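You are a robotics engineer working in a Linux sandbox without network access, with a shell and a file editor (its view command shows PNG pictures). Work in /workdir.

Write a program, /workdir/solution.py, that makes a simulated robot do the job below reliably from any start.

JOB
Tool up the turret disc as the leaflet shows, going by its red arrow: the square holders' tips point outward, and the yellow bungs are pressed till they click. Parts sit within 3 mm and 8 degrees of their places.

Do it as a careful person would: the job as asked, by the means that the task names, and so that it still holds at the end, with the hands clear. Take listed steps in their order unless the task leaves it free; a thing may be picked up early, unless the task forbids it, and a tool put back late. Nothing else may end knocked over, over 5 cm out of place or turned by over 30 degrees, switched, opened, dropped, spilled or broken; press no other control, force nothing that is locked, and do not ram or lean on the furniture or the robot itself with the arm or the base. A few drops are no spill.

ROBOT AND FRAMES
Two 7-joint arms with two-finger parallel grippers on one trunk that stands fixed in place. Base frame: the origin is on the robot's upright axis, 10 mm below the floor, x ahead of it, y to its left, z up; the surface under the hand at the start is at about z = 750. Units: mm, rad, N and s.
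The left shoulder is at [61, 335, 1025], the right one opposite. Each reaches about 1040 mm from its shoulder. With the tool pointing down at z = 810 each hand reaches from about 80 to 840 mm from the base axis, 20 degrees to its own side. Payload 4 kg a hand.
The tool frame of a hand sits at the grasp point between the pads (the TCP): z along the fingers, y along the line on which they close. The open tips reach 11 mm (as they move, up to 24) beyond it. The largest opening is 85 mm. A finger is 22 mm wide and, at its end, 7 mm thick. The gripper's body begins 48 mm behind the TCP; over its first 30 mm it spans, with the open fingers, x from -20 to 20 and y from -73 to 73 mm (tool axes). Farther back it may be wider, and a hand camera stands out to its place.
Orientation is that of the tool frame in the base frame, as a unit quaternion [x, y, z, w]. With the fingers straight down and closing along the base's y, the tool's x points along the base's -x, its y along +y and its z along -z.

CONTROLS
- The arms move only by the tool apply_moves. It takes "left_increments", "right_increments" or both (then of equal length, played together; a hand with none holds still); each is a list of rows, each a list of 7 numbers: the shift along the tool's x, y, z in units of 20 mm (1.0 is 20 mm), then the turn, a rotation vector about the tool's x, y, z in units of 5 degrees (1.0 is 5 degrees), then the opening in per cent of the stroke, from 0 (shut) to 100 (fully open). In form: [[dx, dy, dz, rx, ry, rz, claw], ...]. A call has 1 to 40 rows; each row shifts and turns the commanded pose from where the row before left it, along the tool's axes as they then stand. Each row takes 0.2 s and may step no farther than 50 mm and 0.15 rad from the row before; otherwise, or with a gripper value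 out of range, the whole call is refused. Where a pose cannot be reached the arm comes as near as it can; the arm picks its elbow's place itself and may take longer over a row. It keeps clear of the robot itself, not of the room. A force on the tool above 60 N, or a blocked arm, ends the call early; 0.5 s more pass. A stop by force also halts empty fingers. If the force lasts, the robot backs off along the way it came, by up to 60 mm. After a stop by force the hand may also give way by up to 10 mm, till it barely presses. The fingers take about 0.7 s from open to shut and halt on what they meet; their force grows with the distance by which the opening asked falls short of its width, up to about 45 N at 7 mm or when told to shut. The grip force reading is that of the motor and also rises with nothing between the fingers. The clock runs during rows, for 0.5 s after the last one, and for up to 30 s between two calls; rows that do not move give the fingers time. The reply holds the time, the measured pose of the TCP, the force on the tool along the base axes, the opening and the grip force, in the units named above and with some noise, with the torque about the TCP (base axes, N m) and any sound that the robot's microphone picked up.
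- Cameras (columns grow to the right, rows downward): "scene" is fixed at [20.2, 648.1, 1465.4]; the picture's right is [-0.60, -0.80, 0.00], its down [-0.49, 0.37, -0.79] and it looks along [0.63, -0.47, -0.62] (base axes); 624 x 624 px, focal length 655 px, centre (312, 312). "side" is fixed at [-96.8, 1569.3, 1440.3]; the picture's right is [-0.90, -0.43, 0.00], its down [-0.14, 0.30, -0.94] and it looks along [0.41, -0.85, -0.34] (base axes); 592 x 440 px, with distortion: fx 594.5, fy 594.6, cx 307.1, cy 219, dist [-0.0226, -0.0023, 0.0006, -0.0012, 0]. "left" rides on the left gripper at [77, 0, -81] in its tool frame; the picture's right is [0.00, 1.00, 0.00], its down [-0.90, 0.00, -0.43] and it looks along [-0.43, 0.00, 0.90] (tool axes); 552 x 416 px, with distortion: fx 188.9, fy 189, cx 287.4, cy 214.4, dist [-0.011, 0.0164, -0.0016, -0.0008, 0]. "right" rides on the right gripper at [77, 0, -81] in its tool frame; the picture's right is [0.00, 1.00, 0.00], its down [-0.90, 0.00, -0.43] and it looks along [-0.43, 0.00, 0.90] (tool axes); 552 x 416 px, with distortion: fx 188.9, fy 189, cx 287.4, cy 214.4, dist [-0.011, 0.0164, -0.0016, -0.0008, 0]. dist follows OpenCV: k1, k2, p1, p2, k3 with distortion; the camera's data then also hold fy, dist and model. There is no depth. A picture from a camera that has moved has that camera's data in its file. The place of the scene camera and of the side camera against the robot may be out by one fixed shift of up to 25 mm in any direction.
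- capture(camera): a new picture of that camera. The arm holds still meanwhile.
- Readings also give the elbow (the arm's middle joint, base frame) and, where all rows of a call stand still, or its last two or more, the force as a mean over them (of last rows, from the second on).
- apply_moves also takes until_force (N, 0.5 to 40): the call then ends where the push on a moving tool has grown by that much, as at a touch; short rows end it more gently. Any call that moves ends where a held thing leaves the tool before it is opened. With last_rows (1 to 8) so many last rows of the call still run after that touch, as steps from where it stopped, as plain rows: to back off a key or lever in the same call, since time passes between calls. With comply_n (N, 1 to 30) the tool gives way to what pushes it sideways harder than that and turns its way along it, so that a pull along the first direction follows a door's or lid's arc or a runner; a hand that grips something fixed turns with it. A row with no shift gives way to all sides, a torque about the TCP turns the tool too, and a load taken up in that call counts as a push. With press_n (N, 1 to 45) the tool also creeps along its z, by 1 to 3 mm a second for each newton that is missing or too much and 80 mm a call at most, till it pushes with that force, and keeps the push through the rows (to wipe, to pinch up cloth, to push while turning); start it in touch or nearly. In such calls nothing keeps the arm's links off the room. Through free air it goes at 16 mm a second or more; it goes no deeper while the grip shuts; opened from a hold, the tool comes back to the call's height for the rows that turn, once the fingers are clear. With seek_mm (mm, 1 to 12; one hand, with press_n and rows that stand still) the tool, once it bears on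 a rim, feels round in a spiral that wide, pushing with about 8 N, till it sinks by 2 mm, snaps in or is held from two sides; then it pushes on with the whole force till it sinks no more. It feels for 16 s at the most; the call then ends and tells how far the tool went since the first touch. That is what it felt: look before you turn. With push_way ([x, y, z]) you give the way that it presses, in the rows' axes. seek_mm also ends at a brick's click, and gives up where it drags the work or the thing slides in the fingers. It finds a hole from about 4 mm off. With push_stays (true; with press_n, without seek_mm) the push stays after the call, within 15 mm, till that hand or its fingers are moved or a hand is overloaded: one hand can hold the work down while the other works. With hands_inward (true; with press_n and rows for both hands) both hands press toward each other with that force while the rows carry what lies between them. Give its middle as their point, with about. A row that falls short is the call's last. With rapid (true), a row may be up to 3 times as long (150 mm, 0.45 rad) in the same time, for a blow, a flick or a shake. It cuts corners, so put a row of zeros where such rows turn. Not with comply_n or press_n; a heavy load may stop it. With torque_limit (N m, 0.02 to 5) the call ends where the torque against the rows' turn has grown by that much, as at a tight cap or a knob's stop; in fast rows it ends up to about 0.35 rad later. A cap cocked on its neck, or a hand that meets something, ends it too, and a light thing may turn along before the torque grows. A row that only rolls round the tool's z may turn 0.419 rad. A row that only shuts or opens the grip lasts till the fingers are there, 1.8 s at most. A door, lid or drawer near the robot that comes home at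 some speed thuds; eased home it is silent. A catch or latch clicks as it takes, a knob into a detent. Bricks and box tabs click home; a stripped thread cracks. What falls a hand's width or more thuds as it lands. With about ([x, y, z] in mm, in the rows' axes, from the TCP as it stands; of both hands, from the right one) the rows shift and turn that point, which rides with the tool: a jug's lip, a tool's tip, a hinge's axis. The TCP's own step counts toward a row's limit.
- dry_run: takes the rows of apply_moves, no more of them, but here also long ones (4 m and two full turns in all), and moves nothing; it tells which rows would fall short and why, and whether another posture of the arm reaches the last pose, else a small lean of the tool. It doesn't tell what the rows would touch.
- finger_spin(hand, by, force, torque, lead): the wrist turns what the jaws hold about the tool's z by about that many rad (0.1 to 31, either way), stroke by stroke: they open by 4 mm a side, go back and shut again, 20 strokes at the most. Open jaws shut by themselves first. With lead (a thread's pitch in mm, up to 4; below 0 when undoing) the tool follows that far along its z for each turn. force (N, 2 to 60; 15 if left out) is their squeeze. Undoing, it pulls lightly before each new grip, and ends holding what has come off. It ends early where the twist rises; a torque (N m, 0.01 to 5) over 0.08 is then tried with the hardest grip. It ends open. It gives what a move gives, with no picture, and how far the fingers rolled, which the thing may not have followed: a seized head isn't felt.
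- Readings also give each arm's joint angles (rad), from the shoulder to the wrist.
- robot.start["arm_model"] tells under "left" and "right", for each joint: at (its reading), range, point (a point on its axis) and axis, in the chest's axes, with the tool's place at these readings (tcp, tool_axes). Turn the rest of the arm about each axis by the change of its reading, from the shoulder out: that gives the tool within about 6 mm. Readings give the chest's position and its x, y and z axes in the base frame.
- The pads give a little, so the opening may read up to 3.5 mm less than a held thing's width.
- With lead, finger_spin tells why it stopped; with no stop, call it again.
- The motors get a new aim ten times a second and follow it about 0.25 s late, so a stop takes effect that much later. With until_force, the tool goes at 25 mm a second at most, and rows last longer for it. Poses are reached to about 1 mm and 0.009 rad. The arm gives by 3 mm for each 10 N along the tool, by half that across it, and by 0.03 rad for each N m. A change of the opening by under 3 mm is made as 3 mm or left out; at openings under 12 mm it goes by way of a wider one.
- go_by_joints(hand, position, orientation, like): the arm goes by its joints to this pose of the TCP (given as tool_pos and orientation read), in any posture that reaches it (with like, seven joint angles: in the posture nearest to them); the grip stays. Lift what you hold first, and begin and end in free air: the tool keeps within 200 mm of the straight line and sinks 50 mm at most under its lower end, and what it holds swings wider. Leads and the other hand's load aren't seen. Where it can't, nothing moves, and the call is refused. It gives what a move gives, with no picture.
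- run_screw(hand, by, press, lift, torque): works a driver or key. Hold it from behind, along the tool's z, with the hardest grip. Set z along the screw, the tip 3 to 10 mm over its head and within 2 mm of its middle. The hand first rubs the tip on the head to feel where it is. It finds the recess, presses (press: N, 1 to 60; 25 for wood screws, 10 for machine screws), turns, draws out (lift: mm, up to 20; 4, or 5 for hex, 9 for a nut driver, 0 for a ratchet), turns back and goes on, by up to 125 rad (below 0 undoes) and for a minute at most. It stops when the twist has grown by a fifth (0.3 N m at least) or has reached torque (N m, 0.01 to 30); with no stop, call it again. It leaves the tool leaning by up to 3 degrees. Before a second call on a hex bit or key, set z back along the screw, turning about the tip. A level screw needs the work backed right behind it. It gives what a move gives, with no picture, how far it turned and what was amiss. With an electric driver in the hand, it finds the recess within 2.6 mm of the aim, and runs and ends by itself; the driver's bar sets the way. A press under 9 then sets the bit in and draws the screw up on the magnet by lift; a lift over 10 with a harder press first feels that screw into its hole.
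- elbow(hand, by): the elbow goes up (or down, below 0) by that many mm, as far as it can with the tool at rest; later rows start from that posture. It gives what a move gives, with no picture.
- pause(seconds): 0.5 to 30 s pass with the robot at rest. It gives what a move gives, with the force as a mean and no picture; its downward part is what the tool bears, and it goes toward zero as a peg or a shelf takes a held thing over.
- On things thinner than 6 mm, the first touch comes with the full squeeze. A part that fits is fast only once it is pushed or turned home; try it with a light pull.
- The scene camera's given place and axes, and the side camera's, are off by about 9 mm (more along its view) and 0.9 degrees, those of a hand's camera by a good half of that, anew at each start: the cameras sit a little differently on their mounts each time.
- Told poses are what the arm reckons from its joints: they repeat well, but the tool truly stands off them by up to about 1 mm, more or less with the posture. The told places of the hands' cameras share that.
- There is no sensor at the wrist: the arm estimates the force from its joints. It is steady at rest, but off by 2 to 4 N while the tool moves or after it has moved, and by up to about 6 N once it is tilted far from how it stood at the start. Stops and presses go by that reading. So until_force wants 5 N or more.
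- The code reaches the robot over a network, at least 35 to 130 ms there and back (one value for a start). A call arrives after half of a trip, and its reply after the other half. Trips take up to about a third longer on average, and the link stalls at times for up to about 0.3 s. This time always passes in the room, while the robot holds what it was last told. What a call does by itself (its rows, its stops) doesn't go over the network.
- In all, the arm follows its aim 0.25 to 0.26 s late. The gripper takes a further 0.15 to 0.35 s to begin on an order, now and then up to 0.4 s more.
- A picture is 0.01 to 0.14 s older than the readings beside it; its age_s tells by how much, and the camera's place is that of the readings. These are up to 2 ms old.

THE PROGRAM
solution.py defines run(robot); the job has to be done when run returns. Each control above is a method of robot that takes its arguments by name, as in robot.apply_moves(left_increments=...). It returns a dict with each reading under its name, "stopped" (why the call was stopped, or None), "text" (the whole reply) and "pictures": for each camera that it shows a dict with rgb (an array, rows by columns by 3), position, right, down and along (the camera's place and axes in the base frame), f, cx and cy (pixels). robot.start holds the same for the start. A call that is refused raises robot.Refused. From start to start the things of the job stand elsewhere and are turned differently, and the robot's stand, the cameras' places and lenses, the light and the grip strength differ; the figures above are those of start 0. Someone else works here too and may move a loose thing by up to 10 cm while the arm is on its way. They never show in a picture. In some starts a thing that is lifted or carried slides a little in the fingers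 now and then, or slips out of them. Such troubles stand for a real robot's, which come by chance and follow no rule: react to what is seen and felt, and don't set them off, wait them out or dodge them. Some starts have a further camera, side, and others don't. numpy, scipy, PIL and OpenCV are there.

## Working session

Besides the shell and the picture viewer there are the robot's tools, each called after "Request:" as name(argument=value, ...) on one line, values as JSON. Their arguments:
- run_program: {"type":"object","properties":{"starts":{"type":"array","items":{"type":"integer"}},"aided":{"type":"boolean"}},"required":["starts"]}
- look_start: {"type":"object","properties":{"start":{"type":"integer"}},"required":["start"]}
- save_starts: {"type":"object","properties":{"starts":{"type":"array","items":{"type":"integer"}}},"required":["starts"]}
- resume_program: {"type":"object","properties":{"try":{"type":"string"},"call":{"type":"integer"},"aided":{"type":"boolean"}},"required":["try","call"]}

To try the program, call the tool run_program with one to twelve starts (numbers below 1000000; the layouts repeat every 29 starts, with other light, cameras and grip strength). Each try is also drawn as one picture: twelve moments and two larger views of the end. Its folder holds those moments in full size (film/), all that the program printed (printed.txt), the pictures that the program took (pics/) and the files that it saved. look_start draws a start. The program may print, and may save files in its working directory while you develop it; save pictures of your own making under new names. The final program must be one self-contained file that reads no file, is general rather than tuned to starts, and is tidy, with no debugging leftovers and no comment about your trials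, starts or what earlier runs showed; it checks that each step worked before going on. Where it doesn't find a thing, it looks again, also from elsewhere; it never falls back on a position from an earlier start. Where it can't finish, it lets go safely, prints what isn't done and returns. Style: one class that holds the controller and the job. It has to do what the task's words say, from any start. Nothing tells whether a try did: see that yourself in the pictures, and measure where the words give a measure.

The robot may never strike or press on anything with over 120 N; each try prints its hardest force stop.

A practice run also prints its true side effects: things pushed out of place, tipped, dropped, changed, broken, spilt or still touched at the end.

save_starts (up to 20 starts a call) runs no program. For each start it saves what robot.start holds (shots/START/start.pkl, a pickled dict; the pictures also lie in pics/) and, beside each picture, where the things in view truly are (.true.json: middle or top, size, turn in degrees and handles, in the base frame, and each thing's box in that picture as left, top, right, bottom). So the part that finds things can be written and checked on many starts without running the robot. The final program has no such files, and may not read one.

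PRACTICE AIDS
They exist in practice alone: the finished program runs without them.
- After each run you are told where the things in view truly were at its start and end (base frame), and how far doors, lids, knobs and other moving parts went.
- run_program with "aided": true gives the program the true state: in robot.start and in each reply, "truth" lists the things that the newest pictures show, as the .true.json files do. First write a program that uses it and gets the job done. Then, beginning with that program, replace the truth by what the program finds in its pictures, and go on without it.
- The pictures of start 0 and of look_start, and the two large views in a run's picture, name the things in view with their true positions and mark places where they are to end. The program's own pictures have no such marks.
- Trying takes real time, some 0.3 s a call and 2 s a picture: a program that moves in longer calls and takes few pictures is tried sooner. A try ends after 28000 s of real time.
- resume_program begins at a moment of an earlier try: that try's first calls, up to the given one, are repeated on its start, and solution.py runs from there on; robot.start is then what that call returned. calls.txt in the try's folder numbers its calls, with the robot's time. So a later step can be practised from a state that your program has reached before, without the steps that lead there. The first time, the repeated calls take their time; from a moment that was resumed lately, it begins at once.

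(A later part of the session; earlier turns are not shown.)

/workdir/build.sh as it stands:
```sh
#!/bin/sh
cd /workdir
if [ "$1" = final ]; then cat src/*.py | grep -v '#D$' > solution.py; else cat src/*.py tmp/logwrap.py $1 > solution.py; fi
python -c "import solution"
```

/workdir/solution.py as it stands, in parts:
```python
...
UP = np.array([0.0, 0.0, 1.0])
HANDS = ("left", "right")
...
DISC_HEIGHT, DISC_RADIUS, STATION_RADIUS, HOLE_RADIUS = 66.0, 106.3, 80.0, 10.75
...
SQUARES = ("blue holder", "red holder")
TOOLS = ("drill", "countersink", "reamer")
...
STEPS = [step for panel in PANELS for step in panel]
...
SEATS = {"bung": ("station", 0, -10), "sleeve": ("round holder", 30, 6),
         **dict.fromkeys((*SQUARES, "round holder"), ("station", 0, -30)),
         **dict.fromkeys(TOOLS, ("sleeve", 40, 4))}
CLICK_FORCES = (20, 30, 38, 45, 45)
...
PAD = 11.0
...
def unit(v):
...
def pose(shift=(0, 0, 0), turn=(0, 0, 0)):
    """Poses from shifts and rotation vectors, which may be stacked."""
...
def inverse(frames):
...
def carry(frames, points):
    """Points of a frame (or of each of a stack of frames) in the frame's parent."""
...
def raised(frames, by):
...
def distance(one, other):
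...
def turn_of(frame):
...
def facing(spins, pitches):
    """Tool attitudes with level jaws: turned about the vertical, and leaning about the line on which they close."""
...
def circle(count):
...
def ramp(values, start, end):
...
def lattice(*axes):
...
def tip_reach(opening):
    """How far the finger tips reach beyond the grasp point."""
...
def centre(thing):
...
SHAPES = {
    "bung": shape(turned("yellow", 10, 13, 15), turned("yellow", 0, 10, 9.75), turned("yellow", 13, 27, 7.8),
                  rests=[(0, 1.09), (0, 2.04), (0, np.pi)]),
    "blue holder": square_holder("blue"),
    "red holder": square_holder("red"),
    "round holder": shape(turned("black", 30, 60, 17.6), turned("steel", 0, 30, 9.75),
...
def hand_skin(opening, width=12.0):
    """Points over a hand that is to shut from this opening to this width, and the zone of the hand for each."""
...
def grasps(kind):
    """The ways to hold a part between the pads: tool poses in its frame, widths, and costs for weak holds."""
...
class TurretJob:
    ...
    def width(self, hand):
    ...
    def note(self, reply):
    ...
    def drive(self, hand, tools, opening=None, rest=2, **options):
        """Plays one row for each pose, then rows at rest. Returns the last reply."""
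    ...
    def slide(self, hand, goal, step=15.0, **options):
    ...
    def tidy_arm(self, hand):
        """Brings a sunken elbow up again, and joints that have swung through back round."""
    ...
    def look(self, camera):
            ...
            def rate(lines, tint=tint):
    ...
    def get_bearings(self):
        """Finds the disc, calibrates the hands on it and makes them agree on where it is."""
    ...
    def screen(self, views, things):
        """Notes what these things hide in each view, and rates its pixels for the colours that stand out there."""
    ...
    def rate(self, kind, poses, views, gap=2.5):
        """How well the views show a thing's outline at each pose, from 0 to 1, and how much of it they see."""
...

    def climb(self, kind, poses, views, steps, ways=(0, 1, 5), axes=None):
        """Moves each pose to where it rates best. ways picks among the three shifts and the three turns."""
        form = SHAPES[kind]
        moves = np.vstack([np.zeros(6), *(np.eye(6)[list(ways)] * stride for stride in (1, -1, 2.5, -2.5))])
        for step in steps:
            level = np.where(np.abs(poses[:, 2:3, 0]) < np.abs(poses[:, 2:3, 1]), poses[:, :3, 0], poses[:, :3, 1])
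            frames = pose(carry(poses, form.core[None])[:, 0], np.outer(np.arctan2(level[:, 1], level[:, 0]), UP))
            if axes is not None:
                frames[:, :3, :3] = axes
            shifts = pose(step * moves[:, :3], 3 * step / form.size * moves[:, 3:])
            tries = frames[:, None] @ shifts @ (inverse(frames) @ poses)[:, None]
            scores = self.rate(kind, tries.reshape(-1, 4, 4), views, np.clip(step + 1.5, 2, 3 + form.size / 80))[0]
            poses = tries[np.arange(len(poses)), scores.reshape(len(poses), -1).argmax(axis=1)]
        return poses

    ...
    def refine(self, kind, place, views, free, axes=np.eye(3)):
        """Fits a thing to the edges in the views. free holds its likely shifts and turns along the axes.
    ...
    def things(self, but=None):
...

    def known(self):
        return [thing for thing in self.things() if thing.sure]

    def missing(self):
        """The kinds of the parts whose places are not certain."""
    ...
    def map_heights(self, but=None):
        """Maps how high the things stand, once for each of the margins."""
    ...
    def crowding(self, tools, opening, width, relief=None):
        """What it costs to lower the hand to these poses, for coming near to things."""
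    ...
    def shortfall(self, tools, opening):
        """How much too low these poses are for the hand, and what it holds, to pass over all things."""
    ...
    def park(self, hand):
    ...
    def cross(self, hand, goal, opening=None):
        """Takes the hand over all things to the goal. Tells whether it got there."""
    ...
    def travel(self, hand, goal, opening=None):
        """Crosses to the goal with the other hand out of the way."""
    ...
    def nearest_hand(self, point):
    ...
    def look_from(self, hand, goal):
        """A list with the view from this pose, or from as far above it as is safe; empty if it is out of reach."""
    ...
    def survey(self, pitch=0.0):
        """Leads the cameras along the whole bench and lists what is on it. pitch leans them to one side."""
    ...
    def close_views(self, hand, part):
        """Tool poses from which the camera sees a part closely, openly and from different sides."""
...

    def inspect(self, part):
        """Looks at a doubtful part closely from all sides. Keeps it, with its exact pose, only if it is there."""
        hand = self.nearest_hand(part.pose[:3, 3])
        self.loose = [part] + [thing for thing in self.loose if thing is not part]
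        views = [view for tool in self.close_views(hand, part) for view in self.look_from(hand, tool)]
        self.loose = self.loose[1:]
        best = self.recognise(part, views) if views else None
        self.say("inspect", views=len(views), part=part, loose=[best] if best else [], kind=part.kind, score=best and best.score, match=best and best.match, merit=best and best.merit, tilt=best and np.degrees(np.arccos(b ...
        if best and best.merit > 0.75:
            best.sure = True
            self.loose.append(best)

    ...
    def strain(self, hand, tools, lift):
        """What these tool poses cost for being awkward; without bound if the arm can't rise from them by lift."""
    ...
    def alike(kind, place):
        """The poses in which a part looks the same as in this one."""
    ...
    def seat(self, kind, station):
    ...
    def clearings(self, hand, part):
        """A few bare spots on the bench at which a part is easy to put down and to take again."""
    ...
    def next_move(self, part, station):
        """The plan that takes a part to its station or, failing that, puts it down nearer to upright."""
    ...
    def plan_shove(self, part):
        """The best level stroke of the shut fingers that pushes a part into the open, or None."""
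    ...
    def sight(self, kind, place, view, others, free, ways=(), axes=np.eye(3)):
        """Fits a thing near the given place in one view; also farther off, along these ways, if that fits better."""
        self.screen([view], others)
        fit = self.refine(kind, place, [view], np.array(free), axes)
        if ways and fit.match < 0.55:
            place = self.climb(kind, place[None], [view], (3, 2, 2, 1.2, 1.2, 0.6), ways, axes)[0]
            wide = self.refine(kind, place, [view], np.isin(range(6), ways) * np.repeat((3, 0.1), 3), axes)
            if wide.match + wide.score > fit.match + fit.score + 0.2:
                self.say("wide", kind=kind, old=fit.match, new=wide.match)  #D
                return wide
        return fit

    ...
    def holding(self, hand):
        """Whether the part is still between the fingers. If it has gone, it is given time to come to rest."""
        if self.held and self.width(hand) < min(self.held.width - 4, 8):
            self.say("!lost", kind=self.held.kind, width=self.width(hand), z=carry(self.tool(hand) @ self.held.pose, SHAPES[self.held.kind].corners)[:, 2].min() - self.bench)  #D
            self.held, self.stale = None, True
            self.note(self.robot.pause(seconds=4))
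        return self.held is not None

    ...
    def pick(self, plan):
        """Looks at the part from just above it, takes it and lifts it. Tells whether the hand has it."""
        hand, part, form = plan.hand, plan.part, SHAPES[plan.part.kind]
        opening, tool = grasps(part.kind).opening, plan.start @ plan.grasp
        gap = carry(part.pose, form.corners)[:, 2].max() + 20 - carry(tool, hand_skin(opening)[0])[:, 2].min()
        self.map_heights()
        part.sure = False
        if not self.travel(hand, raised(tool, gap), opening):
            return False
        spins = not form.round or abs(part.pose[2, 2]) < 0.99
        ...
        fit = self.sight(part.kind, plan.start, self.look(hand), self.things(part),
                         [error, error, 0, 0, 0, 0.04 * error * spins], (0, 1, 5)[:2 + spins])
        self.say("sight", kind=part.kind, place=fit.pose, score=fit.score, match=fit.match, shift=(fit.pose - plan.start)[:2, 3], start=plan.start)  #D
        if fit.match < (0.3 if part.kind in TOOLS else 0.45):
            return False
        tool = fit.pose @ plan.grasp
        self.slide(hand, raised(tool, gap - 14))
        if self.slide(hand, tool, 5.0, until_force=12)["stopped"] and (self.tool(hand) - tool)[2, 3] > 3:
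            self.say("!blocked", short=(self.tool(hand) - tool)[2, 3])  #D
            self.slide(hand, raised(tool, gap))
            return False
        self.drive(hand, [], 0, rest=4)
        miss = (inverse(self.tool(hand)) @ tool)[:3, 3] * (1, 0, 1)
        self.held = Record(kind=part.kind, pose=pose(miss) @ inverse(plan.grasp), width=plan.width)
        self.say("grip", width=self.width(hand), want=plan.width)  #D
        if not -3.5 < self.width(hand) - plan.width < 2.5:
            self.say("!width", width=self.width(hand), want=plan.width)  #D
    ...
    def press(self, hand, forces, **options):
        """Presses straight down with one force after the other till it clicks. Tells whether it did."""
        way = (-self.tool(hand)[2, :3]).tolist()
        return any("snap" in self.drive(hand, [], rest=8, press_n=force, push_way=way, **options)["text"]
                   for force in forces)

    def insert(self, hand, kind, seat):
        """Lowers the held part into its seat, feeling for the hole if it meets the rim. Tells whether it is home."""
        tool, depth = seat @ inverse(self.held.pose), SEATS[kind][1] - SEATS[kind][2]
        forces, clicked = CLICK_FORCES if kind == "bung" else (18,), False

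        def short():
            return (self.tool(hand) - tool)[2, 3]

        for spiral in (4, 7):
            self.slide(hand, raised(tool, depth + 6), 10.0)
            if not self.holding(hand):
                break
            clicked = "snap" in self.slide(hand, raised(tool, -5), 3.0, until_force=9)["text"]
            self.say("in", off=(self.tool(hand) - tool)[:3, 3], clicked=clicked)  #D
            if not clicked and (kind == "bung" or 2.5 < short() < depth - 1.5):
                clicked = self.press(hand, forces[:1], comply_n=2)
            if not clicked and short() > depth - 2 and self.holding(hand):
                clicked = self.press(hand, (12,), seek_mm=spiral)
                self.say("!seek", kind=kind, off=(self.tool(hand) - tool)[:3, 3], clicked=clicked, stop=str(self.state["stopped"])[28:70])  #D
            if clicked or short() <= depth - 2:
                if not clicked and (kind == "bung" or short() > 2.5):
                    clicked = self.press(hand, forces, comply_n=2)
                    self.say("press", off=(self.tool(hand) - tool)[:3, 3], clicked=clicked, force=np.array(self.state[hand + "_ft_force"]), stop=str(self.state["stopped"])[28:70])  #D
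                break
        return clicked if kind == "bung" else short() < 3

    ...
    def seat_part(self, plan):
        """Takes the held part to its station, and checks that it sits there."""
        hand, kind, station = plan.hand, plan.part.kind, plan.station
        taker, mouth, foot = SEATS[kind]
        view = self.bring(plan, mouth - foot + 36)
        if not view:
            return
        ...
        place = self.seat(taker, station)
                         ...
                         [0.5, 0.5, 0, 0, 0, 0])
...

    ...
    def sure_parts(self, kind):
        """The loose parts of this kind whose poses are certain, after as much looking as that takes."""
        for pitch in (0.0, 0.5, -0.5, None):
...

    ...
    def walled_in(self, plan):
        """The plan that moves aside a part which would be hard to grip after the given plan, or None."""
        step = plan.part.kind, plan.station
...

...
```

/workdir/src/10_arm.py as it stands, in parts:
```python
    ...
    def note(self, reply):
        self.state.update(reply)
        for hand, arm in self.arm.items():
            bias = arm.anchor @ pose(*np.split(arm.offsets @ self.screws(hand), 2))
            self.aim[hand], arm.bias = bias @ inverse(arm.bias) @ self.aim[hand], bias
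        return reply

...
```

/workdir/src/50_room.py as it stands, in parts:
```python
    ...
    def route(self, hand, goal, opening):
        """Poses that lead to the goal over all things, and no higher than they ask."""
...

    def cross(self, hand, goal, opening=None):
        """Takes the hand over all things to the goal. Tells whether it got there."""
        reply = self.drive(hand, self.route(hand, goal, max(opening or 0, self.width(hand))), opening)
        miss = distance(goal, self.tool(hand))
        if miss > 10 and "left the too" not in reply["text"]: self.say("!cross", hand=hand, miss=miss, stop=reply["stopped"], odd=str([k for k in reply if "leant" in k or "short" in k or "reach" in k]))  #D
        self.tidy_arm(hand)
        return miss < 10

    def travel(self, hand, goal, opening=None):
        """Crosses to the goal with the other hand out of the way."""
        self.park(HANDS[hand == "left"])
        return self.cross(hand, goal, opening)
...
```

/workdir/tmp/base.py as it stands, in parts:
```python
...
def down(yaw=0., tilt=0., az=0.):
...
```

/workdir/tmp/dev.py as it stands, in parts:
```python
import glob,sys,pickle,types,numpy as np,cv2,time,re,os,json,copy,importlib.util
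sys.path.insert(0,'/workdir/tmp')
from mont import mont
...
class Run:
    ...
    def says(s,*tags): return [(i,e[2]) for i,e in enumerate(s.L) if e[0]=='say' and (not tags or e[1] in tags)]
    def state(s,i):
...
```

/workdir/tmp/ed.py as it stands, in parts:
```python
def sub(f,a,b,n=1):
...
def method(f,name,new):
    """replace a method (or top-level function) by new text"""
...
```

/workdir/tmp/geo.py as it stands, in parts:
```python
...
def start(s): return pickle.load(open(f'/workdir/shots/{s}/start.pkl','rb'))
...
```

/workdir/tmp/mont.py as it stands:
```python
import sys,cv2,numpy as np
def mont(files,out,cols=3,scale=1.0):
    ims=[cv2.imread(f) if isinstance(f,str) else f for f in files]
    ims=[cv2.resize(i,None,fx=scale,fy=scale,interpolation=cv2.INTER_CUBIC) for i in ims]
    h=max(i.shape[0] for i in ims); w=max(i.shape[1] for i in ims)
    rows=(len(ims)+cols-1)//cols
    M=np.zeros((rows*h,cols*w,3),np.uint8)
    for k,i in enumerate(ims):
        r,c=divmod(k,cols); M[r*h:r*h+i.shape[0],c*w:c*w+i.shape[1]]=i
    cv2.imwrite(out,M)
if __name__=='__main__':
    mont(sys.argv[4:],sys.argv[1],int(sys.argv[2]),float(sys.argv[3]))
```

```bash
cd /workdir && cat > src/70_job.py <<'EOF'

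    # -------------------------------------------------------------- handling

    def sight(self, kind, place, view, others, free, ways=()):
        """Fits a thing near the given place in one view; also farther off, along these ways, if that fits better."""
        self.screen([view], others)
        fit = self.refine(kind, place, [view], np.array(free))
        if ways and fit.match < 0.55:
            place = self.climb(kind, place[None], [view], (3, 2, 2, 1.2, 1.2, 0.6), ways)[0]
            wide = self.refine(kind, place, [view], np.isin(range(6), ways) * np.repeat((3, 0.1), 3))
            if wide.match > fit.match and wide.score > fit.score + 0.12:
                self.say("!wide", kind=kind, old=fit.match, new=wide.match)  #D
                return wide
        return fit

    def rise(self, hand, by):
        return self.slide(hand, raised(self.aim[hand], by), 10.0)

    def holding(self):
        """Whether the part is still between the fingers. If it has gone, it is given time to come to rest."""
        if self.held and self.width(self.held.hand) < self.held.width - 5:
            self.say("!lost", kind=self.held.kind, width=self.width(self.held.hand), z=carry(self.tool(self.held.hand) @ self.held.pose, SHAPES[self.held.kind].corners)[:, 2].min() - self.bench)  #D
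            self.note(self.robot.pause(seconds=4))
            if self.width(self.held.hand) > 3:
                self.set_aside()
            self.held, self.stale = None, True
        return self.held is not None

    def release(self):
        hand = self.held.hand
        self.drive(hand, [], grasps(self.held.kind).opening, rest=4)
        self.held = None
        self.rise(hand, 60)

    def pick(self, plan, misses):
        """Looks at the part from just above it, takes it and lifts it. Tells whether the hand has it."""
        hand, part, form = plan.hand, plan.part, SHAPES[plan.part.kind]
        opening, tool = grasps(part.kind).opening, plan.start @ plan.grasp
        gap = carry(part.pose, form.corners)[:, 2].max() + 20 - carry(tool, hand_skin(opening)[0])[:, 2].min()
        self.map_heights()
        arrived = self.travel(hand, raised(tool, gap), opening)
        part.sure = False
        if not arrived:
            return False
        spins = not form.round or abs(part.pose[2, 2]) < 0.99
        error, least = (0.4, 0.3) if part.kind in TOOLS else (0.8, 0.45)
        fit = self.sight(part.kind, plan.start, self.look(hand), self.things(part),
                         [error, error, 0, 0, 0, 0.04 * error * spins], (0, 1, 5)[:2 + spins])
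        self.say("sight", kind=part.kind, place=fit.pose, score=fit.score, match=fit.match, shift=(fit.pose - plan.start)[:2, 3], start=plan.start)  #D
        if fit.match < least * (1 - misses / 3):
            return False
        tool = fit.pose @ plan.grasp
        if self.slide(hand, tool, 5.0, until_force=12)["stopped"] and (self.tool(hand) - tool)[2, 3] > 3:
            self.say("!blocked", short=(self.tool(hand) - tool)[2, 3])  #D
            self.slide(hand, raised(tool, gap))
            return False
        self.drive(hand, [], 0, rest=4)
        miss = (inverse(self.tool(hand)) @ tool)[:3, 3] * (1, 0, 1)
        self.held = Record(kind=part.kind, hand=hand, pose=pose(miss) @ inverse(plan.grasp), width=plan.width)
        self.say("grip", width=self.width(hand), want=plan.width)  #D
        if not -3.5 < self.width(hand) - plan.width < 2.5:
            self.say("!width", width=self.width(hand), want=plan.width)  #D
            self.release()
            return False
        self.forget(part)
        self.map_heights()
        self.rise(hand, np.clip(self.shortfall(tool[None], opening)[0], 15, 45))
        return self.holding()

    def bring(self, plan, height):
        """Carries the part to this height over its goal. Returns a view from there, or None if it didn't get there."""
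        arrived = self.travel(plan.hand, raised(plan.goal @ inverse(self.held.pose), height))
        if self.holding() and not arrived:
            self.set_aside()
        if not self.held:
            return None
        view = self.look(plan.hand)
        self.held.pose = inverse(view.tool) @ self.between_pads(view, plan)
        return view

    def between_pads(self, view, plan):
        """The pose of the held part: as it was taken, unless the view shows that it has slid down."""
        kind, place, play = self.held.kind, view.tool @ self.held.pose, np.array([1, 0, 1.5, 0, 0.015, 0])
        axes = np.column_stack([np.cross(view.tool[:3, 1], place[:3, 2]), view.tool[:3, 1], place[:3, 2]])
        self.screen([view], self.things())
        fit = self.refine(kind, place, [view], play * (0.3 if plan.start[2, 2] > 0.99 else 0.7), axes)
        ups = np.unique(np.linspace(UP, place[:3, :3] @ plan.start[2, :3], 4).round(1), axis=0)
        slid = max((self.refine(kind, pose(-way * unit(up)) @ place, [view], play, axes)
                    for up in ups for way in range(3, 19, 3)), key=lambda fit: fit.match + 2 * fit.score)
        if slid.match > fit.match and slid.score > fit.score + 0.2:
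            self.say("!slid", kind=kind, shift=((slid.pose - place)[:3, 3] @ axes)[::2])  #D
            fit = slid
        self.say("hold", kind=kind, old=self.held.pose, new=inverse(view.tool) @ fit.pose, score=fit.score, match=fit.match, shift=((fit.pose - place)[:3, 3] @ axes)[::2], turn=turn_of(fit.pose @ inverse(place)) @ axes[:, 1])  #D
        return fit.pose if fit.match > 0.3 else place

    def lower(self, goal):
        """Lowers the held part till it meets the bench, and lets go."""
        hand, tool = self.held.hand, goal @ inverse(self.held.pose)
        self.slide(hand, raised(tool, 20), 10.0)
        self.slide(hand, raised(tool, -4), 2.0, until_force=6)
        self.say("down", off=(self.tool(hand) - tool)[:3, 3])  #D
        self.loose.append(Record(kind=self.held.kind, pose=goal, level=True, sure=False))
        self.release()

    def set_aside(self):
        """Puts down on a bare spot what the hand holds, as nearly at rest as the grip allows."""
        held = self.held
        part = Record(kind=held.kind, pose=self.tool(held.hand) @ held.pose)
        spots = pose(self.clearings(held.hand, part)[:, None], np.outer(circle(24), UP)).reshape(-1, 4, 4)
        lowest = carry(part.pose, SHAPES[held.kind].corners)[:, 2].min()
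        goals = spots @ pose(-np.append(centre(part)[:2], lowest)) @ part.pose
        tools = goals @ inverse(held.pose)
        goal = goals[np.argmin(np.minimum(self.strain(held.hand, tools, 40), 9)
                               + self.crowding(raised(tools, 5), grasps(held.kind).opening, held.width))]
        self.say("!setaside", kind=held.kind)  #D
        self.travel(held.hand, raised(goal @ inverse(held.pose), 30))
        self.lower(goal)

    def press(self, hand, forces, **options):
        """Presses straight down with one force after the other till it clicks. Tells whether it did."""
        way = (-self.tool(hand)[2, :3]).tolist()
        return any("snap" in self.drive(hand, [], rest=8, press_n=force, push_way=way, **options)["text"]
                   for force in forces)

    def insert(self, seat):
        """Lowers the held part into its seat, feeling for the hole if it meets the rim.

        Tells whether it is in the hole, and whether it was felt or heard to go home."""
        hand, kind = self.held.hand, self.held.kind
        tool, depth = seat @ inverse(self.held.pose), SEATS[kind][1] - SEATS[kind][2]
        forces = CLICK_FORCES if kind == "bung" else (18,)

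        def short():
            return (self.tool(hand) - tool)[2, 3]

        def home(clicked):
            return clicked if kind == "bung" else short() < 2.5

        for spiral, height in ((4, 16), (7, 8), (11, 8)):
            self.slide(hand, raised(tool, depth + height), 10.0)
            if not self.holding():
                break
            clicked = "snap" in self.slide(hand, raised(tool, -5), 3.0, until_force=9)["text"]
            self.say("in", off=(self.tool(hand) - tool)[:3, 3], clicked=clicked)  #D
            if not self.holding():
                break
            if home(clicked) or (short() < depth - 1.5 or kind == "bung") and home(self.press(hand, forces[:1], comply_n=2)):
                return True, True
            inside = short() < min(depth - 2, 12)
            if not inside:
                clicked = self.press(hand, (12,), seek_mm=spiral)
                inside = clicked or short() < depth - 4 or "sank" in self.state["text"]
                self.say("!seek", kind=kind, off=(self.tool(hand) - tool)[:3, 3], clicked=clicked, stop=str(self.state["stopped"])[28:45])  #D
            if inside and self.holding():
                return True, home(clicked) or home(self.press(hand, forces, comply_n=2))
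        return False, False

    def seat_part(self, plan):
        """Takes the held part to its station, and checks that it sits there."""
        hand, kind, station = plan.hand, plan.part.kind, plan.station
        taker, mouth, foot = SEATS[kind]
        view = self.bring(plan, mouth - foot + 36)
        if not view:
            return
        others = [thing for thing in self.things(self.seated.get((taker, station))) if thing.kind != "disc"]
        place = self.seat(taker, station)
        fit = self.sight(taker, place, view, [*others, Record(kind=kind, pose=view.tool @ self.held.pose)],
                         [0.5, 0.5, 0, 0, 0, 0])
        self.say("taker", kind=taker, place=fit.pose, score=fit.score, match=fit.match, shift=(fit.pose - place)[:2, 3])  #D
        inside, home = self.insert(pose((fit.pose - place)[:3, 3] * ramp(fit.match, 0.3, 0.8)) @ plan.goal)
        if not self.holding():
            return
        if not inside:
            self.set_aside()
            self.stale = True
            return
        self.release()
        fit = self.sight(kind, plan.goal, self.look(hand), self.things(), [0.4, 0.4, 1, 0, 0, 0.1 * (kind in SQUARES)])
        self.say("seated" if home else "!unsure", kind=kind, place=fit.pose, score=fit.score, match=fit.match, shift=(fit.pose - plan.goal)[:3, 3], home=home)  #D
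        if home and fit.match > 0.2 and self.in_place(fit, station):
            self.count(kind, station)
        else:
            self.loose.append(Record(kind=kind, pose=fit.pose, level=True, sure=False))

    def press_home(self, part):
        """Presses on a bung's top with the shut fingers. Tells whether a click was heard."""
        spins, pitches = lattice(circle(12), np.linspace(-0.6, 0.6, 9)).T
        tools = (pose(carry(part.pose, SHAPES[part.kind].height * UP)[0]) @ facing(spins, pitches)
                 @ pose(np.outer(np.sign(pitches.round(2)), (-0.7 * PAD, 0, 0)) - tip_reach(0) * UP))
        hand = self.nearest_hand(centre(part))
        self.map_heights(but=part)
        costs = self.strain(hand, tools, 30) + self.crowding(tools, 0, 0)
        self.map_heights()
        if np.isinf(costs.min()) or not self.travel(hand, raised(tools[costs.argmin()], 20), 0):
            return False
        clicked = "snap" in self.slide(hand, raised(tools[costs.argmin()], -12), 3.0, until_force=8)["text"]
        clicked = clicked or self.press(hand, CLICK_FORCES, comply_n=2)
        self.say("!top", kind=part.kind, off=(self.tool(hand) - tools[costs.argmin()])[:3, 3], clicked=clicked)  #D
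        self.rise(hand, 60)
        return clicked

    def shove(self, part):
        """Pushes a part that can't be gripped toward the open. Tells whether there was a way to."""
        plan = self.plan_shove(part)
        self.say("!shove", kind=part.kind, cost=plan and plan.cost, length=plan and plan.length, plan=plan, part=part)  #D
        if not plan:
            return False
        above = raised(plan.tool, np.clip(self.shortfall(plan.tool[None], 0)[0], 20, 50))
        if self.travel(plan.hand, above, 0) and not self.slide(plan.hand, plan.tool, 5.0, until_force=10)["stopped"]:
            self.slide(plan.hand, pose((plan.length + 8) * plan.way) @ plan.tool, 3.0, until_force=10)
            part.pose = pose((self.tool(plan.hand) - plan.tool)[:3, 3] * (0.8, 0.8, 0)) @ part.pose
            self.slide(plan.hand, pose(-5 * plan.way) @ self.aim[plan.hand], 3.0)
        self.rise(plan.hand, 40)
        part.sure = False
        return True

    # -------------------------------------------------------------- the job

    def count(self, kind, station):
        self.seated[kind, station] = Record(kind=kind, pose=self.seat(kind, station), level=True, sure=True)

    def in_place(self, part, station, aside=2.5, proud=2.0, turn=0.09):
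        miss = inverse(self.seat(part.kind, station)) @ part.pose
        return (np.linalg.norm(miss[:2, 3]) < aside and abs(miss[2, 3]) < proud and miss[2, 2] > np.cos(turn)
                and (SHAPES[part.kind].round or miss[0, 0] > np.cos(turn)))

    def settle(self, part, station):
        """Whether a part that already stands in its hole is home there. A bung is pressed once more for that."""
        if part.kind == "bung" and self.in_place(part, station, 5, 9, 0.35):
            part.sure = self.press_home(part) or self.in_place(part, station)
            return part.sure
        return self.in_place(part, station)

    def sure_parts(self, kind):
        """The loose parts of this kind whose poses are certain, after as much looking as that takes."""
        for pitch in (0.0, 0.5, -0.5, None):
            for part in [] if self.stale else [*self.loose, *self.doubts]:
                if not part.sure and part.kind in self.missing():
                    self.inspect(part)
            if pitch is None or not (self.stale or kind in self.missing()):
                return [part for part in self.loose if part.kind == kind and part.sure]
            self.survey(pitch)

    def grip_cost(self, part):
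        self.map_heights(but=part)
        plans = [self.plan(hand, part, self.alike(part.kind, part.pose)) for hand in self.hands]
        return min((plan.cost for plan in plans if plan), default=np.inf)

    def neighbours(self, part, place, within):
        return [other for other in self.loose if other.sure and other is not part and distance(other.pose, place) < within]

    def walled_in(self, plan):
        """The plan that moves aside a part which would be hard to grip after the given plan, or None."""
        for part in self.neighbours(plan.part, plan.goal, 140 if plan.station else 0):
            self.count(plan.part.kind, plan.station)
            later = self.grip_cost(part)
            del self.seated[plan.part.kind, plan.station]
            if later > 3.5 and later > self.grip_cost(part) + 1.5:
                self.say("!aside", kind=part.kind, later=later)  #D
                return self.next_move(part, None)
        return None

    def make_room(self, part):
        """The plan that moves aside a neighbour which keeps the fingers from a part, or None."""
        for other in self.neighbours(part, part.pose, 110):
            self.forget(other)
            helps = np.isfinite(self.grip_cost(part))
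            self.loose.append(other)
            if helps and other.kind not in TOOLS and (plan := self.next_move(other, None)):
                return plan
        return None

    def on_disc(self, part):
        points = carry(inverse(self.disc) @ part.pose, SHAPES[part.kind].corners)
        return np.any((np.linalg.norm(points[:, :2], axis=1) < DISC_RADIUS) & (points[:, 2] > -1))

    def do_step(self, kind, station):
        """Gets a part of this kind into its station, in as many moves as that takes."""
        misses = 0
        for _ in range(16):
            parts = self.sure_parts(kind)
            parts = [part for part in parts if self.on_disc(part)][:1] or parts
            if not parts:
                return
            if self.settle(parts[0], station):
                self.forget(parts[0])
                self.count(kind, station)
                return
            moves = [self.next_move(part, station) for part in parts]
            plan = min(filter(None, moves), key=lambda plan: plan.cost, default=None) or self.make_room(parts[0])
            if not plan or misses == 3:
                misses = 0
                if self.shove(plan.part if plan else parts[0]):
                    continue
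            if not plan:
                self.say("!noplan", kind=kind, parts=len(moves))  #D
                return
            plan = self.walled_in(plan) or plan
            self.say("plan", kind=plan.part.kind, station=plan.station, hand=plan.hand, cost=plan.cost, tilts=np.degrees(np.arccos([plan.start[2, 2].clip(-1, 1), plan.goal[2, 2].clip(-1, 1), -(plan.start @ plan.grasp)[2, 2].clip(-1, 1), -(plan.goal @ plan.grasp)[2, 2].clip(-1, 1)])), plan=plan)  #D
            misses = 0 if self.pick(plan, misses) else misses + 1
            if self.held and plan.station:
                self.seat_part(plan)
            elif self.held and self.bring(plan, 30):
                self.lower(plan.goal)
            self.map_heights()
            if (kind, station) in self.seated:
                return

    def check_tips(self):
        """Sets a square holder again if the later work has turned its tip aside."""
        for (kind, station), part in list(self.seated.items()):
            if kind in SQUARES:
                views = self.look_closely(part)
                self.screen(views, self.things(part))
                turns = part.pose @ pose(turn=np.outer(circle(72), UP))
                fit = self.refine(kind, turns[self.rate(kind, turns, views)[0].argmax()], views,
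                                  np.array([0.5, 0.5, 0.5, 0, 0, 0.1]))
                self.say("tips", kind=kind, score=fit.score, match=fit.match, turn=np.degrees(turn_of(inverse(part.pose) @ fit.pose)))  #D
                if not self.in_place(fit, station):
                    del self.seated[kind, station]
                    self.loose.append(Record(kind=kind, pose=fit.pose, level=True, sure=False))
                    self.do_step(kind, station)

    def work(self):
        try:
            for hand in HANDS:
                self.tidy_arm(hand)
            self.get_bearings()
            for kind, station in STEPS:
                if SEATS[kind][0] == "station" or (SEATS[kind][0], station) in self.seated:
                    self.do_step(kind, station)
            self.check_tips()
        except (RuntimeError, self.robot.Refused) as trouble:
            print("Stopped:", trouble)
            self.aim = {hand: self.tool(hand) for hand in HANDS}
            if self.held:
                self.set_aside()
        for hand in HANDS:
            self.park(hand)
        for kind, station in STEPS:
            if (kind, station) not in self.seated:
                print(f"Not done: the {kind} of station {station} is not in place.")
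        self.say("!end")  #D
EOF
cat > /tmp/e.py <<'EOF'
import sys; sys.path.insert(0,'/workdir/tmp')
from ed import *
sub('50','''    def known(self):''','''    def forget(self, part):
        self.loose, self.doubts = ([thing for thing in things if thing is not part] for things in (self.loose, self.doubts))

    def known(self):''')
sub('50','''        hand = self.nearest_hand(part.pose[:3, 3])
        self.loose = [part] + [thing for thing in self.loose if thing is not part]
        views = [view for tool in self.close_views(hand, part) for view in self.look_from(hand, tool)]
        self.loose = self.loose[1:]
''','''        self.forget(part)
        self.loose.append(part)
        views = self.look_closely(part)
        self.forget(part)
''')
sub('50','''    def inspect(self, part):''','''    def look_closely(self, part):
        hand = self.nearest_hand(centre(part))
        return [view for tool in self.close_views(hand, part) for view in self.look_from(hand, tool)]

    def inspect(self, part):''')
sub('40','''    def climb(self, kind, poses, views, steps, ways=(0, 1, 5), axes=None):''','''    def climb(self, kind, poses, views, steps, ways=(0, 1, 5)):''')
sub('40','''            if axes is not None:
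                frames[:, :3, :3] = axes
''','')
s=open('/workdir/tmp/inject.py').read(); print(s[-700:])
EOF
python /tmp/e.py >/dev/null && ./build.sh && python -m pyflakes solution.py 2>&1 | head; grep -n "discs" solution.py | head -20
```

```text
python3.13: No module named pyflakes
584:            discs = pose(spots[:, None], np.outer(circle(120), UP)).reshape(-1, 4, 4) @ pose(-ARROW.mean(axis=0))
585:            pixels = self.project(view, carry(discs, ring.reshape(-1, 3))).reshape(-1, 16, 5, 2)
591:                best = (scores.max(), discs[scores.argmax()])
694:        first, discs = self.find_disc(), {}
696:            if discs.get(hand) is None and np.linalg.norm((self.disc[:3, 3] - self.arm[hand].shoulder)[:2]) < 880:
697:                discs[hand] = self.calibrate(hand)
698:        self.hands = [hand for hand, disc in discs.items() if disc is not None]
701:        apart = inverse(self.disc) @ discs[self.hands[0]] @ inverse(self.disc) @ discs[self.hands[-1]]
704:            self.arm[hand].anchor = self.disc @ inverse(discs[hand])
```

```bash
cd /workdir && cat > /tmp/e.py <<'EOF'
import sys; sys.path.insert(0,'/workdir/tmp')
from ed import *
sub('10','''        self.state.update(reply)
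''','''        self.state.update(reply)
        if self.held and "left the tool" in reply["text"]:
            self.held.slipped = True
''')
sub('70','if self.held and self.width(self.held.hand) < self.held.width - 5:','if self.held and (self.held.slipped or self.width(self.held.hand) < self.held.width - 5):')
sub('70','''pose=pose(miss) @ inverse(plan.grasp), width=plan.width)''','''pose=pose(miss) @ inverse(plan.grasp), width=plan.width,
                           slipped=False)''')
EOF
python /tmp/e.py && ./build.sh; python - <<'EOF'
import sys; sys.path.insert(0,'/workdir/tmp')
from dev import *
for n,j in (('019_start18',8),('019_start22',5)):
    r=Run(n); i,kw=r.says('hold')[j]
    for e in r.L[i-4:i+4]:
        if e[0]=='say': print(e[2]['line'][:60])
        else: print(e[0],e[2].get('t'),e[2].get('stopped'),e[2].get('left_gripper_width'))
EOF
```

```text
apply_moves 407.8 None 35.6
apply_moves 410.3 stopped in row 11 (left hand): the held thing left the tool; the commanded pose is now the measured one 21.1
capture None None None
wide t=410 c185 kind=round holder old=0.014 new=0.097
hold t=410 c185 kind=round holder score=0.022 match=0.097 sh
taker t=410 c185 kind=station score=0.80 match=0.77 shift=0.
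apply_moves 412.1 None 0.0
!lost t=412 c186 kind=round holder width=0.000 z=71.86
apply_moves 407.6 None 36.0
apply_moves 409.8 stopped in row 9 (left hand): the held thing left the tool; the commanded pose is now the measured one 12.0
capture None None None
wide t=410 c190 kind=round holder old=0.097 new=0.27
hold t=410 c190 kind=round holder score=-0.009 match=0.27 sh
taker t=410 c190 kind=station score=0.000 match=0.000 shift=
apply_moves 417.9 None 0.0
!lost t=418 c191 kind=round holder width=0.000 z=71.28
```

Request:
run_program(starts=[8,15,18,22], aided=true)

```text
start 8: the program ran to its end; ended at 743 s after 302 calls; force stops 0; side effects: none; picture: runs/020_start8/film.png
truly, at the start (base frame, mm): roughing holder middle [635.0, 311.0, 763.0], turned 94.0 degrees; finishing holder middle [573.0, 101.0, 771.0], turned 148.0 degrees; round holder middle [778.0, 246.0, 764.0], turned 63.0 degrees; reducing sleeve middle [777.0, -137.0, 751.0], turned -155.0 degrees; coated drill middle [620.0, -343.0, 789.0], turned -114.0 degrees; round holder middle [710.0, 113.0, 764.0], turned -147.0 degrees; reducing sleeve middle [546.0, -266.0, 751.0], turned -163.0 degrees; countersink middle [511.0, -125.0, 771.0], turned 166.0 degrees; round holder middle [815.0, -52.0, 772.0], turned -88.0 degrees; reducing sleeve middle [696.0, -292.0, 751.0], turned 0.0 degrees; reamer middle [576.0, -444.0, 794.0], turned -114.0 degrees; station bung middle [493.0, -206.0, 748.0], turned -1.0 degrees; station bung middle [623.0, -238.0, 748.0], turned 127.0 degrees; station bung middle [446.0, -338.0, 748.0], turned 147.0 degrees; drill block middle [598.0, -393.0, 749.0], turned -114.0 degrees; short nylon block middle [601.0, 125.0, 753.0],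 turned -122.0 degrees
truly, at the end (base frame, mm): roughing holder middle [572.0, -69.0, 799.0], turned 167.0 degrees; finishing holder middle [750.0, -111.0, 799.0], turned -13.0 degrees; round holder middle [593.0, -132.0, 800.0], turned 11.0 degrees; reducing sleeve middle [680.0, -12.0, 823.0], turned -101.0 degrees; coated drill middle [594.0, -132.0, 854.0], turned -88.0 degrees; round holder middle [704.0, -158.0, 800.0], turned -148.0 degrees; reducing sleeve middle [703.0, -158.0, 823.0], turned -158.0 degrees; countersink middle [703.0, -158.0, 841.0], turned 148.0 degrees; round holder middle [680.0, -12.0, 800.0], turned -80.0 degrees; reducing sleeve middle [593.0, -132.0, 823.0], turned 7.0 degrees; reamer middle [680.0, -12.0, 859.0], turned -69.0 degrees; station bung middle [643.0, -168.0, 804.0], turned 57.0 degrees; station bung middle [729.0, -48.0, 804.0], turned 100.0 degrees; station bung middle [619.0, -22.0, 804.0], turned -177.0 degrees; drill block middle [598.0, -393.0, 749.0], turned -114.0 degrees
!aside t=239 c106 kind=sleeve later=inf
!cross t=411 c165 hand=right miss=10.73 stop=None odd=[]
!unsure t=509 c202 kind=round holder score=0.25 match=0.79 shift=-0.0 0.0 -0.1 home=False
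!end t=743 c302

start 15: the program ran to its end; ended at 837 s after 353 calls; force stops 0; side effects: none; picture: runs/020_start15/film.png
truly, at the start (base frame, mm): roughing holder middle [617.0, -233.0, 767.0], turned -83.0 degrees; finishing holder middle [469.0, -372.0, 767.0], turned -2.0 degrees; round holder middle [746.0, -364.0, 768.0], turned 33.0 degrees; reducing sleeve middle [554.0, -666.0, 755.0], turned 52.0 degrees; coated drill middle [290.0, -710.0, 793.0], turned -138.0 degrees; round holder middle [677.0, -592.0, 776.0], turned -150.0 degrees; reducing sleeve middle [321.0, -630.0, 755.0], turned -106.0 degrees; countersink middle [355.0, -459.0, 775.0], turned 39.0 degrees; round holder middle [607.0, -480.0, 768.0], turned -161.0 degrees; reducing sleeve middle [418.0, -721.0, 755.0], turned -63.0 degrees; reamer middle [208.0, -784.0, 798.0], turned -138.0 degrees; station bung middle [211.0, -528.0, 752.0], turned -1.0 degrees; station bung middle [214.0, -628.0, 752.0], turned -122.0 degrees; station bung middle [119.0, -589.0, 752.0], turned 160.0 degrees; drill block middle [249.0, -747.0, 753.0], turned -138.0 degrees; turret leaflet middle [557.0, -896.0, 871.0], turned -151.0 degrees
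truly, at the end (base frame, mm): roughing holder middle [397.0, -491.0, 803.0], turned 123.0 degrees; finishing holder middle [498.0, -644.0, 803.0], turned -57.0 degrees; round holder middle [515.0, -523.0, 804.0], turned 13.0 degrees; reducing sleeve middle [515.0, -523.0, 827.0], turned 42.0 degrees; coated drill middle [370.0, -551.0, 858.0], turned -121.0 degrees; round holder middle [370.0, -551.0, 804.0], turned -105.0 degrees; reducing sleeve middle [432.0, -646.0, 827.0], turned -160.0 degrees; countersink middle [432.0, -646.0, 845.0], turned 22.0 degrees; round holder middle [432.0, -646.0, 804.0], turned -153.0 degrees; reducing sleeve middle [370.0, -551.0, 827.0], turned -39.0 degrees; reamer middle [515.0, -523.0, 863.0], turned -105.0 degrees; station bung middle [464.0, -489.0, 808.0], turned 133.0 degrees; station bung middle [381.0, -611.0, 808.0], turned -104.0 degrees; station bung middle [526.0, -583.0, 808.0], turned -135.0 degrees; drill block middle [249.0, -747.0, 753.0], turned -139.0 degrees; long nylon block middle [677.0, -592.0, 757.0], turned -150.0 degrees
!seek t=167 c71 kind=bung off=1.7 -1.3 6.0 clicked=False stop=
!lost t=671 c286 kind=reamer width=0.000 z=45.18
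!end t=837 c353

start 18: the program ran to its end; ended at 693 s after 287 calls; force stops 0; side effects: none; picture: runs/020_start18/film.png
truly, at the start (base frame, mm): roughing holder middle [632.0, 322.0, 769.0], turned -174.0 degrees; finishing holder middle [650.0, 145.0, 777.0], turned -179.0 degrees; round holder middle [643.0, 418.0, 770.0], turned -55.0 degrees; reducing sleeve middle [563.0, -154.0, 757.0], turned 67.0 degrees; coated drill middle [668.0, -194.0, 794.0], turned -93.0 degrees; round holder middle [766.0, 215.0, 770.0], turned 134.0 degrees; reducing sleeve middle [555.0, -23.0, 757.0], turned 39.0 degrees; countersink middle [758.0, -197.0, 777.0], turned 82.0 degrees; round holder middle [845.0, 184.0, 778.0], turned -122.0 degrees; reducing sleeve middle [480.0, -347.0, 757.0], turned 63.0 degrees; reamer middle [661.0, -304.0, 800.0], turned -93.0 degrees; station bung middle [450.0, -125.0, 753.0], turned 89.0 degrees; station bung middle [512.0, -108.0, 753.0], turned -59.0 degrees; station bung middle [543.0, -244.0, 753.0], turned 119.0 degrees; drill block middle [664.0, -249.0, 755.0], turned -93.0 degrees; short nylon block middle [661.0, 180.0, 759.0], turned -89.0 degrees
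truly, at the end (base frame, mm): roughing holder middle [599.0, 11.0, 805.0], turned 166.0 degrees; finishing holder middle [776.0, -34.0, 805.0], turned -14.0 degrees; round holder middle [618.0, -53.0, 806.0], turned -116.0 degrees; reducing sleeve middle [618.0, -53.0, 829.0], turned 86.0 degrees; coated drill middle [618.0, -53.0, 859.0], turned -75.0 degrees; round holder middle [728.0, -80.0, 806.0], turned 68.0 degrees; reducing sleeve middle [707.0, 66.0, 829.0], turned -3.0 degrees; countersink middle [728.0, -81.0, 847.0], turned 91.0 degrees; round holder middle [707.0, 66.0, 806.0], turned 155.0 degrees; reducing sleeve middle [728.0, -80.0, 829.0], turned 95.0 degrees; reamer middle [707.0, 65.0, 865.0], turned -65.0 degrees; station bung middle [756.0, 29.0, 809.0], turned 116.0 degrees; station bung middle [667.0, -89.0, 809.0], turned -13.0 degrees; station bung middle [646.0, 57.0, 809.0], turned 103.0 degrees
!slid t=358 c149 kind=red holder shift=-0.3 -5.7
!end t=692 c287

start 22: the program ran to its end; ended at 692 s after 302 calls; force stops 0; side effects: none; picture: runs/020_start22/film.png
truly, at the start (base frame, mm): roughing holder middle [342.0, 462.0, 760.0], turned 148.0 degrees; finishing holder middle [396.0, 366.0, 760.0], turned 8.0 degrees; round holder middle [481.0, 709.0, 761.0], turned 180.0 degrees; reducing sleeve middle [419.0, 254.0, 748.0], turned 28.0 degrees; coated drill middle [610.0, 76.0, 785.0], turned -76.0 degrees; round holder middle [537.0, 521.0, 761.0], turned 86.0 degrees; reducing sleeve middle [813.0, 94.0, 748.0], turned 43.0 degrees; countersink middle [425.0, 139.0, 768.0], turned 62.0 degrees; round holder middle [623.0, 519.0, 769.0], turned -83.0 degrees; reducing sleeve middle [695.0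, 218.0, 748.0], turned 59.0 degrees; reamer middle [636.0, -31.0, 791.0], turned -76.0 degrees; station bung middle [432.0, 20.0, 744.0], turned -18.0 degrees; station bung middle [466.0, -62.0, 744.0], turned 110.0 degrees; station bung middle [537.0, -108.0, 744.0], turned -25.0 degrees; short nylon block middle [436.0, 499.0, 750.0], turned -77.0 degrees; long nylon block middle [615.0, 588.0, 750.0], turned -83.0 degrees
truly, at the end (base frame, mm): roughing holder middle [495.0, 256.0, 796.0], turned -167.0 degrees; finishing holder middle [674.0, 298.0, 796.0], turned 13.0 degrees; round holder middle [542.0, 209.0, 797.0], turned 103.0 degrees; reducing sleeve middle [543.0, 209.0, 820.0], turned 21.0 degrees; coated drill middle [543.0, 209.0, 850.0], turned -69.0 degrees; round holder middle [567.0, 355.0, 797.0], turned 67.0 degrees; reducing sleeve middle [567.0, 355.0, 820.0], turned 60.0 degrees; countersink middle [652.0, 235.0, 838.0], turned 97.0 degrees; round holder middle [652.0, 235.0, 797.0], turned -160.0 degrees; reducing sleeve middle [652.0, 235.0, 820.0], turned 96.0 degrees; reamer middle [567.0, 355.0, 856.0], turned -49.0 degrees; station bung middle [602.0, 199.0, 800.0], turned -50.0 degrees; station bung middle [627.0, 345.0, 800.0], turned -143.0 degrees; station bung middle [517.0, 319.0, 800.0], turned -20.0 degrees; short nylon block middle [436.0, 499.0, 750.0], turned -77.0 degrees; long nylon block middle [615.0, 588.0, 750.0], turned -83.0 degrees
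!lost t=221 c99 kind=bung width=0.000 z=25.29
!seek t=605 c268 kind=countersink off=-1.8 0.8 -0.9 clicked=False stop=
!end t=692 c302
```

```bash
cd /workdir && ls runs/020_start8; grep -B3 -A8 '!cross' runs/020_start8/notes.txt | cut -c1-140; grep -B6 -A2 '!unsure' runs/020_start8/notes.txt | cut -c1-140;  grep -B6 -A1 '!seek' runs/020_start15/notes.txt | cut -c1-140; grep -h tips runs/020*/notes.txt; cat tmp/t2.py
```

```text
calls.txt
film
film.png
log.pkl
notes.txt
pics
printed.txt
solution.py
in t=393 c160 off=0.1 0.2 -0.2 clicked=False
seated t=398 c163 kind=round holder score=0.42 match=0.76 shift=0.1 -0.1 -0.4 home=True
plan t=398 c163 kind=round holder station=4 hand=right cost=0.78 tilts=0.0 0.0 15.0 15.0
!cross t=411 c165 hand=right miss=10.73 stop=None odd=[]
inspect t=442 c175 views=4 loose=1 kind=round holder score=0.73 match=0.70 merit=1.43 tilt=0.000
plan t=442 c175 kind=round holder station=4 hand=right cost=0.78 tilts=0.0 0.0 15.0 15.0
sight t=460 c178 kind=round holder score=0.50 match=0.64 shift=0.1 0.4
grip t=465 c180 width=36.10 want=35.20
hold t=471 c183 kind=round holder score=0.24 match=0.75 shift=-0.1 -0.1 turn=-0.000
taker t=471 c183 kind=station score=0.59 match=0.80 shift=-0.1 0.1
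in t=477 c185 off=0.4 0.1 0.3 clicked=False
seated t=481 c188 kind=round holder score=0.36 match=0.73 shift=0.1 0.0 -0.3 home=True
plan t=481 c188 kind=round holder station=7 hand=right cost=0.84 tilts=0.0 0.0 22.5 22.5
sight t=484 c190 kind=round holder score=0.55 match=0.72 shift=0.4 0.2
grip t=489 c192 width=35.70 want=35.20
hold t=493 c195 kind=round holder score=0.21 match=0.57 shift=-0.2 -0.2 turn=-0.000
taker t=493 c195 kind=station score=0.15 match=0.76 shift=0.1 0.1
in t=499 c197 off=0.4 0.8 3.3 clicked=False
!unsure t=509 c202 kind=round holder score=0.25 match=0.79 shift=-0.0 0.0 -0.1 home=False
inspect t=532 c210 views=4 loose=1 kind=round holder score=0.60 match=0.76 merit=1.35 tilt=0.000
plan t=532 c210 kind=sleeve station=2 hand=right cost=1.00 tilts=0.0 0.0 0.0 0.0
plan t=130 c60 kind=bung station=6 hand=right cost=0.77 tilts=0.0 0.0 7.5 7.5
sight t=133 c62 kind=bung score=0.85 match=0.61 shift=-0.1 -0.3
grip t=138 c64 width=15.70 want=15.60
hold t=144 c67 kind=bung score=0.73 match=0.67 shift=-0.1 -0.1 turn=-0.000
taker t=144 c67 kind=station score=0.56 match=0.36 shift=-0.2 0.0
in t=148 c69 off=0.6 -0.2 10.9 clicked=False
!seek t=167 c71 kind=bung off=1.7 -1.3 6.0 clicked=False stop=
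in t=170 c73 off=1.1 -0.5 6.0 clicked=False
tips t=798 c343 kind=blue holder score=0.68 match=0.56 turn=0.0 0.0 0.1
tips t=829 c352 kind=red holder score=0.67 match=0.53 turn=0.0 0.0 0.3
tips t=654 c275 kind=blue holder score=0.74 match=0.54 turn=0.0 0.0 0.1
tips t=684 c285 kind=red holder score=0.60 match=0.48 turn=0.0 0.0 1.0
tips t=657 c291 kind=blue holder score=0.67 match=0.64 turn=0.0 0.0 -0.0
tips t=682 c300 kind=red holder score=0.39 match=0.60 turn=0.0 0.0 0.2
tips t=712 c292 kind=blue holder score=0.72 match=0.56 turn=0.0 0.0 -0.3
tips t=738 c301 kind=red holder score=0.66 match=0.58 turn=0.0 0.0 -0.1
from dev import *
r=Run(sys.argv[1]); n=-1; a,b=int(sys.argv[3]),int(sys.argv[4])
for i,e in enumerate(r.L):
    if e[0]=='say':
        if a<=n<=b: print('   ',e[2]['line'][:110])
        continue
    n+=1
    if a<=n<=b and isinstance(e[2],dict):
        h='left' if 'left' in str(e[1])[:30] else 'right'; s=e[2]
        if h+'_tool_pos' not in s: continue
        ts=sorted(truths(s.get('truth'),sys.argv[2]),key=lambda t:np.linalg.norm(np.array(t['centre'])-s[h+'_tool_pos']))
        print(n,e[0][:5],'%.1f'%s['t'],np.array(s[h+'_tool_pos']).round(),s[h+'_gripper_width'],np.array(s[h+'_ft_force']).round(),[(t['centre'],t.get('tilt')) for t in ts[:1]],s.get('heard') or '',str(s['stopped'] or '')[25:60])
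```

```bash
cd /workdir && python - <<'EOF'
import sys; sys.path.insert(0,'/workdir/tmp')
from dev import *
r=Run('020_start8'); i,kw=r.says('!cross')[0]
for e in r.L[i-2:i+3]:
    if e[0]=='say': print(e[2]['line'][:60])
    else: print(e[0],{k:len(v) if isinstance(v,list) else v for k,v in e[1].items()},e[2].get('right_tool_pos'),e[2].get('right_joint angles'),e[2].get('right_elbow'),[l[:200] for l in e[2]['text'].split('\n') if not re.match(r'(left|right|t:|chest)',l)])
import collections
C=collections.Counter()
for d in sorted(glob.glob('/workdir/runs/0[12][089]_*')):
    r=Run(d)
    for e in r.L[1:]:
        if e[0] not in('say','capture') and isinstance(e[2],dict):
            for l in e[2]['text'].split('\n'):
                if not re.match(r'(left_|right_|t:|chest)',l): C[re.sub(r'left|right','H',re.sub(r'[-\d.]+','#',l))[:150]]+=1
for k,v in C.most_common(): print(v,k)
EOF
```

```text
apply_moves {'left_increments': 26} [365.5, -587.6, 998.0] [-0.379, 0.278, 0.422, 1.714, -0.12, 1.183, 0.138] [166.9, -378.9, 1428.9] []
apply_moves {'right_increments': 27} [699.0, 117.9, 839.5] [0.574, 1.183, -0.086, 0.536, 0.045, 1.162, 0.091] [390.2, -122.9, 1184.0] []
!cross t=411 c165 hand=right miss=10.73 stop=None odd=[]
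apply_moves {'right_increments': 28} [368.3, -589.2, 1002.4] [-0.403, 0.278, 0.379, 1.695, -0.099, 1.196, 0.112] [166.1, -380.9, 1429.0] []
apply_moves {'left_increments': 19} [368.4, -588.9, 1002.4] [-0.403, 0.276, 0.379, 1.695, -0.098, 1.196, 0.11] [164.9, -381.1, 1428.9] []
3244 H joints allow a turn about the tool's z of: [#, #]
144 stopped in row # (H hand): the force on the tool changed by as much as was asked; the commanded pose now lies on the row's line, as far along as the t
45 heard: snap
13 stopped in row # (H hand): the held thing H the tool; the commanded pose is now the measured one
12 the H tool went since the first touch: [#, #, #]
4 stopped in row # (H hand): it sank and bears again, or is held from two sides; the commanded pose is now the measured one
1 H hand out of reach, approached as far as the arm can: row #
1 heard: thud
```

```bash
cd /workdir && cat > /tmp/e.py <<'EOF'
import sys; sys.path.insert(0,'/workdir/tmp')
from ed import *
method('50','cross','''
    def cross(self, hand, goal, opening=None):
        """Takes the hand over all things to the goal. Tells whether it got there."""
        reply = self.drive(hand, self.route(hand, goal, max(opening or 0, self.width(hand))), opening)
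        if not reply["stopped"] and 5 < distance(goal, self.tool(hand)) < 30:
            self.slide(hand, goal)
        miss = distance(goal, self.tool(hand))
        if miss > 10 and "left the too" not in reply["text"]: self.say("!cross", hand=hand, miss=miss, stop=reply["stopped"], odd="reach" in reply["text"])  #D
        self.tidy_arm(hand)
        return miss < 10
''')
sub('70','short() < depth - 4 or','short() < depth - 3 or')
EOF
python /tmp/e.py && ./build.sh tmp/inject.py
```

```text
(no output)
```

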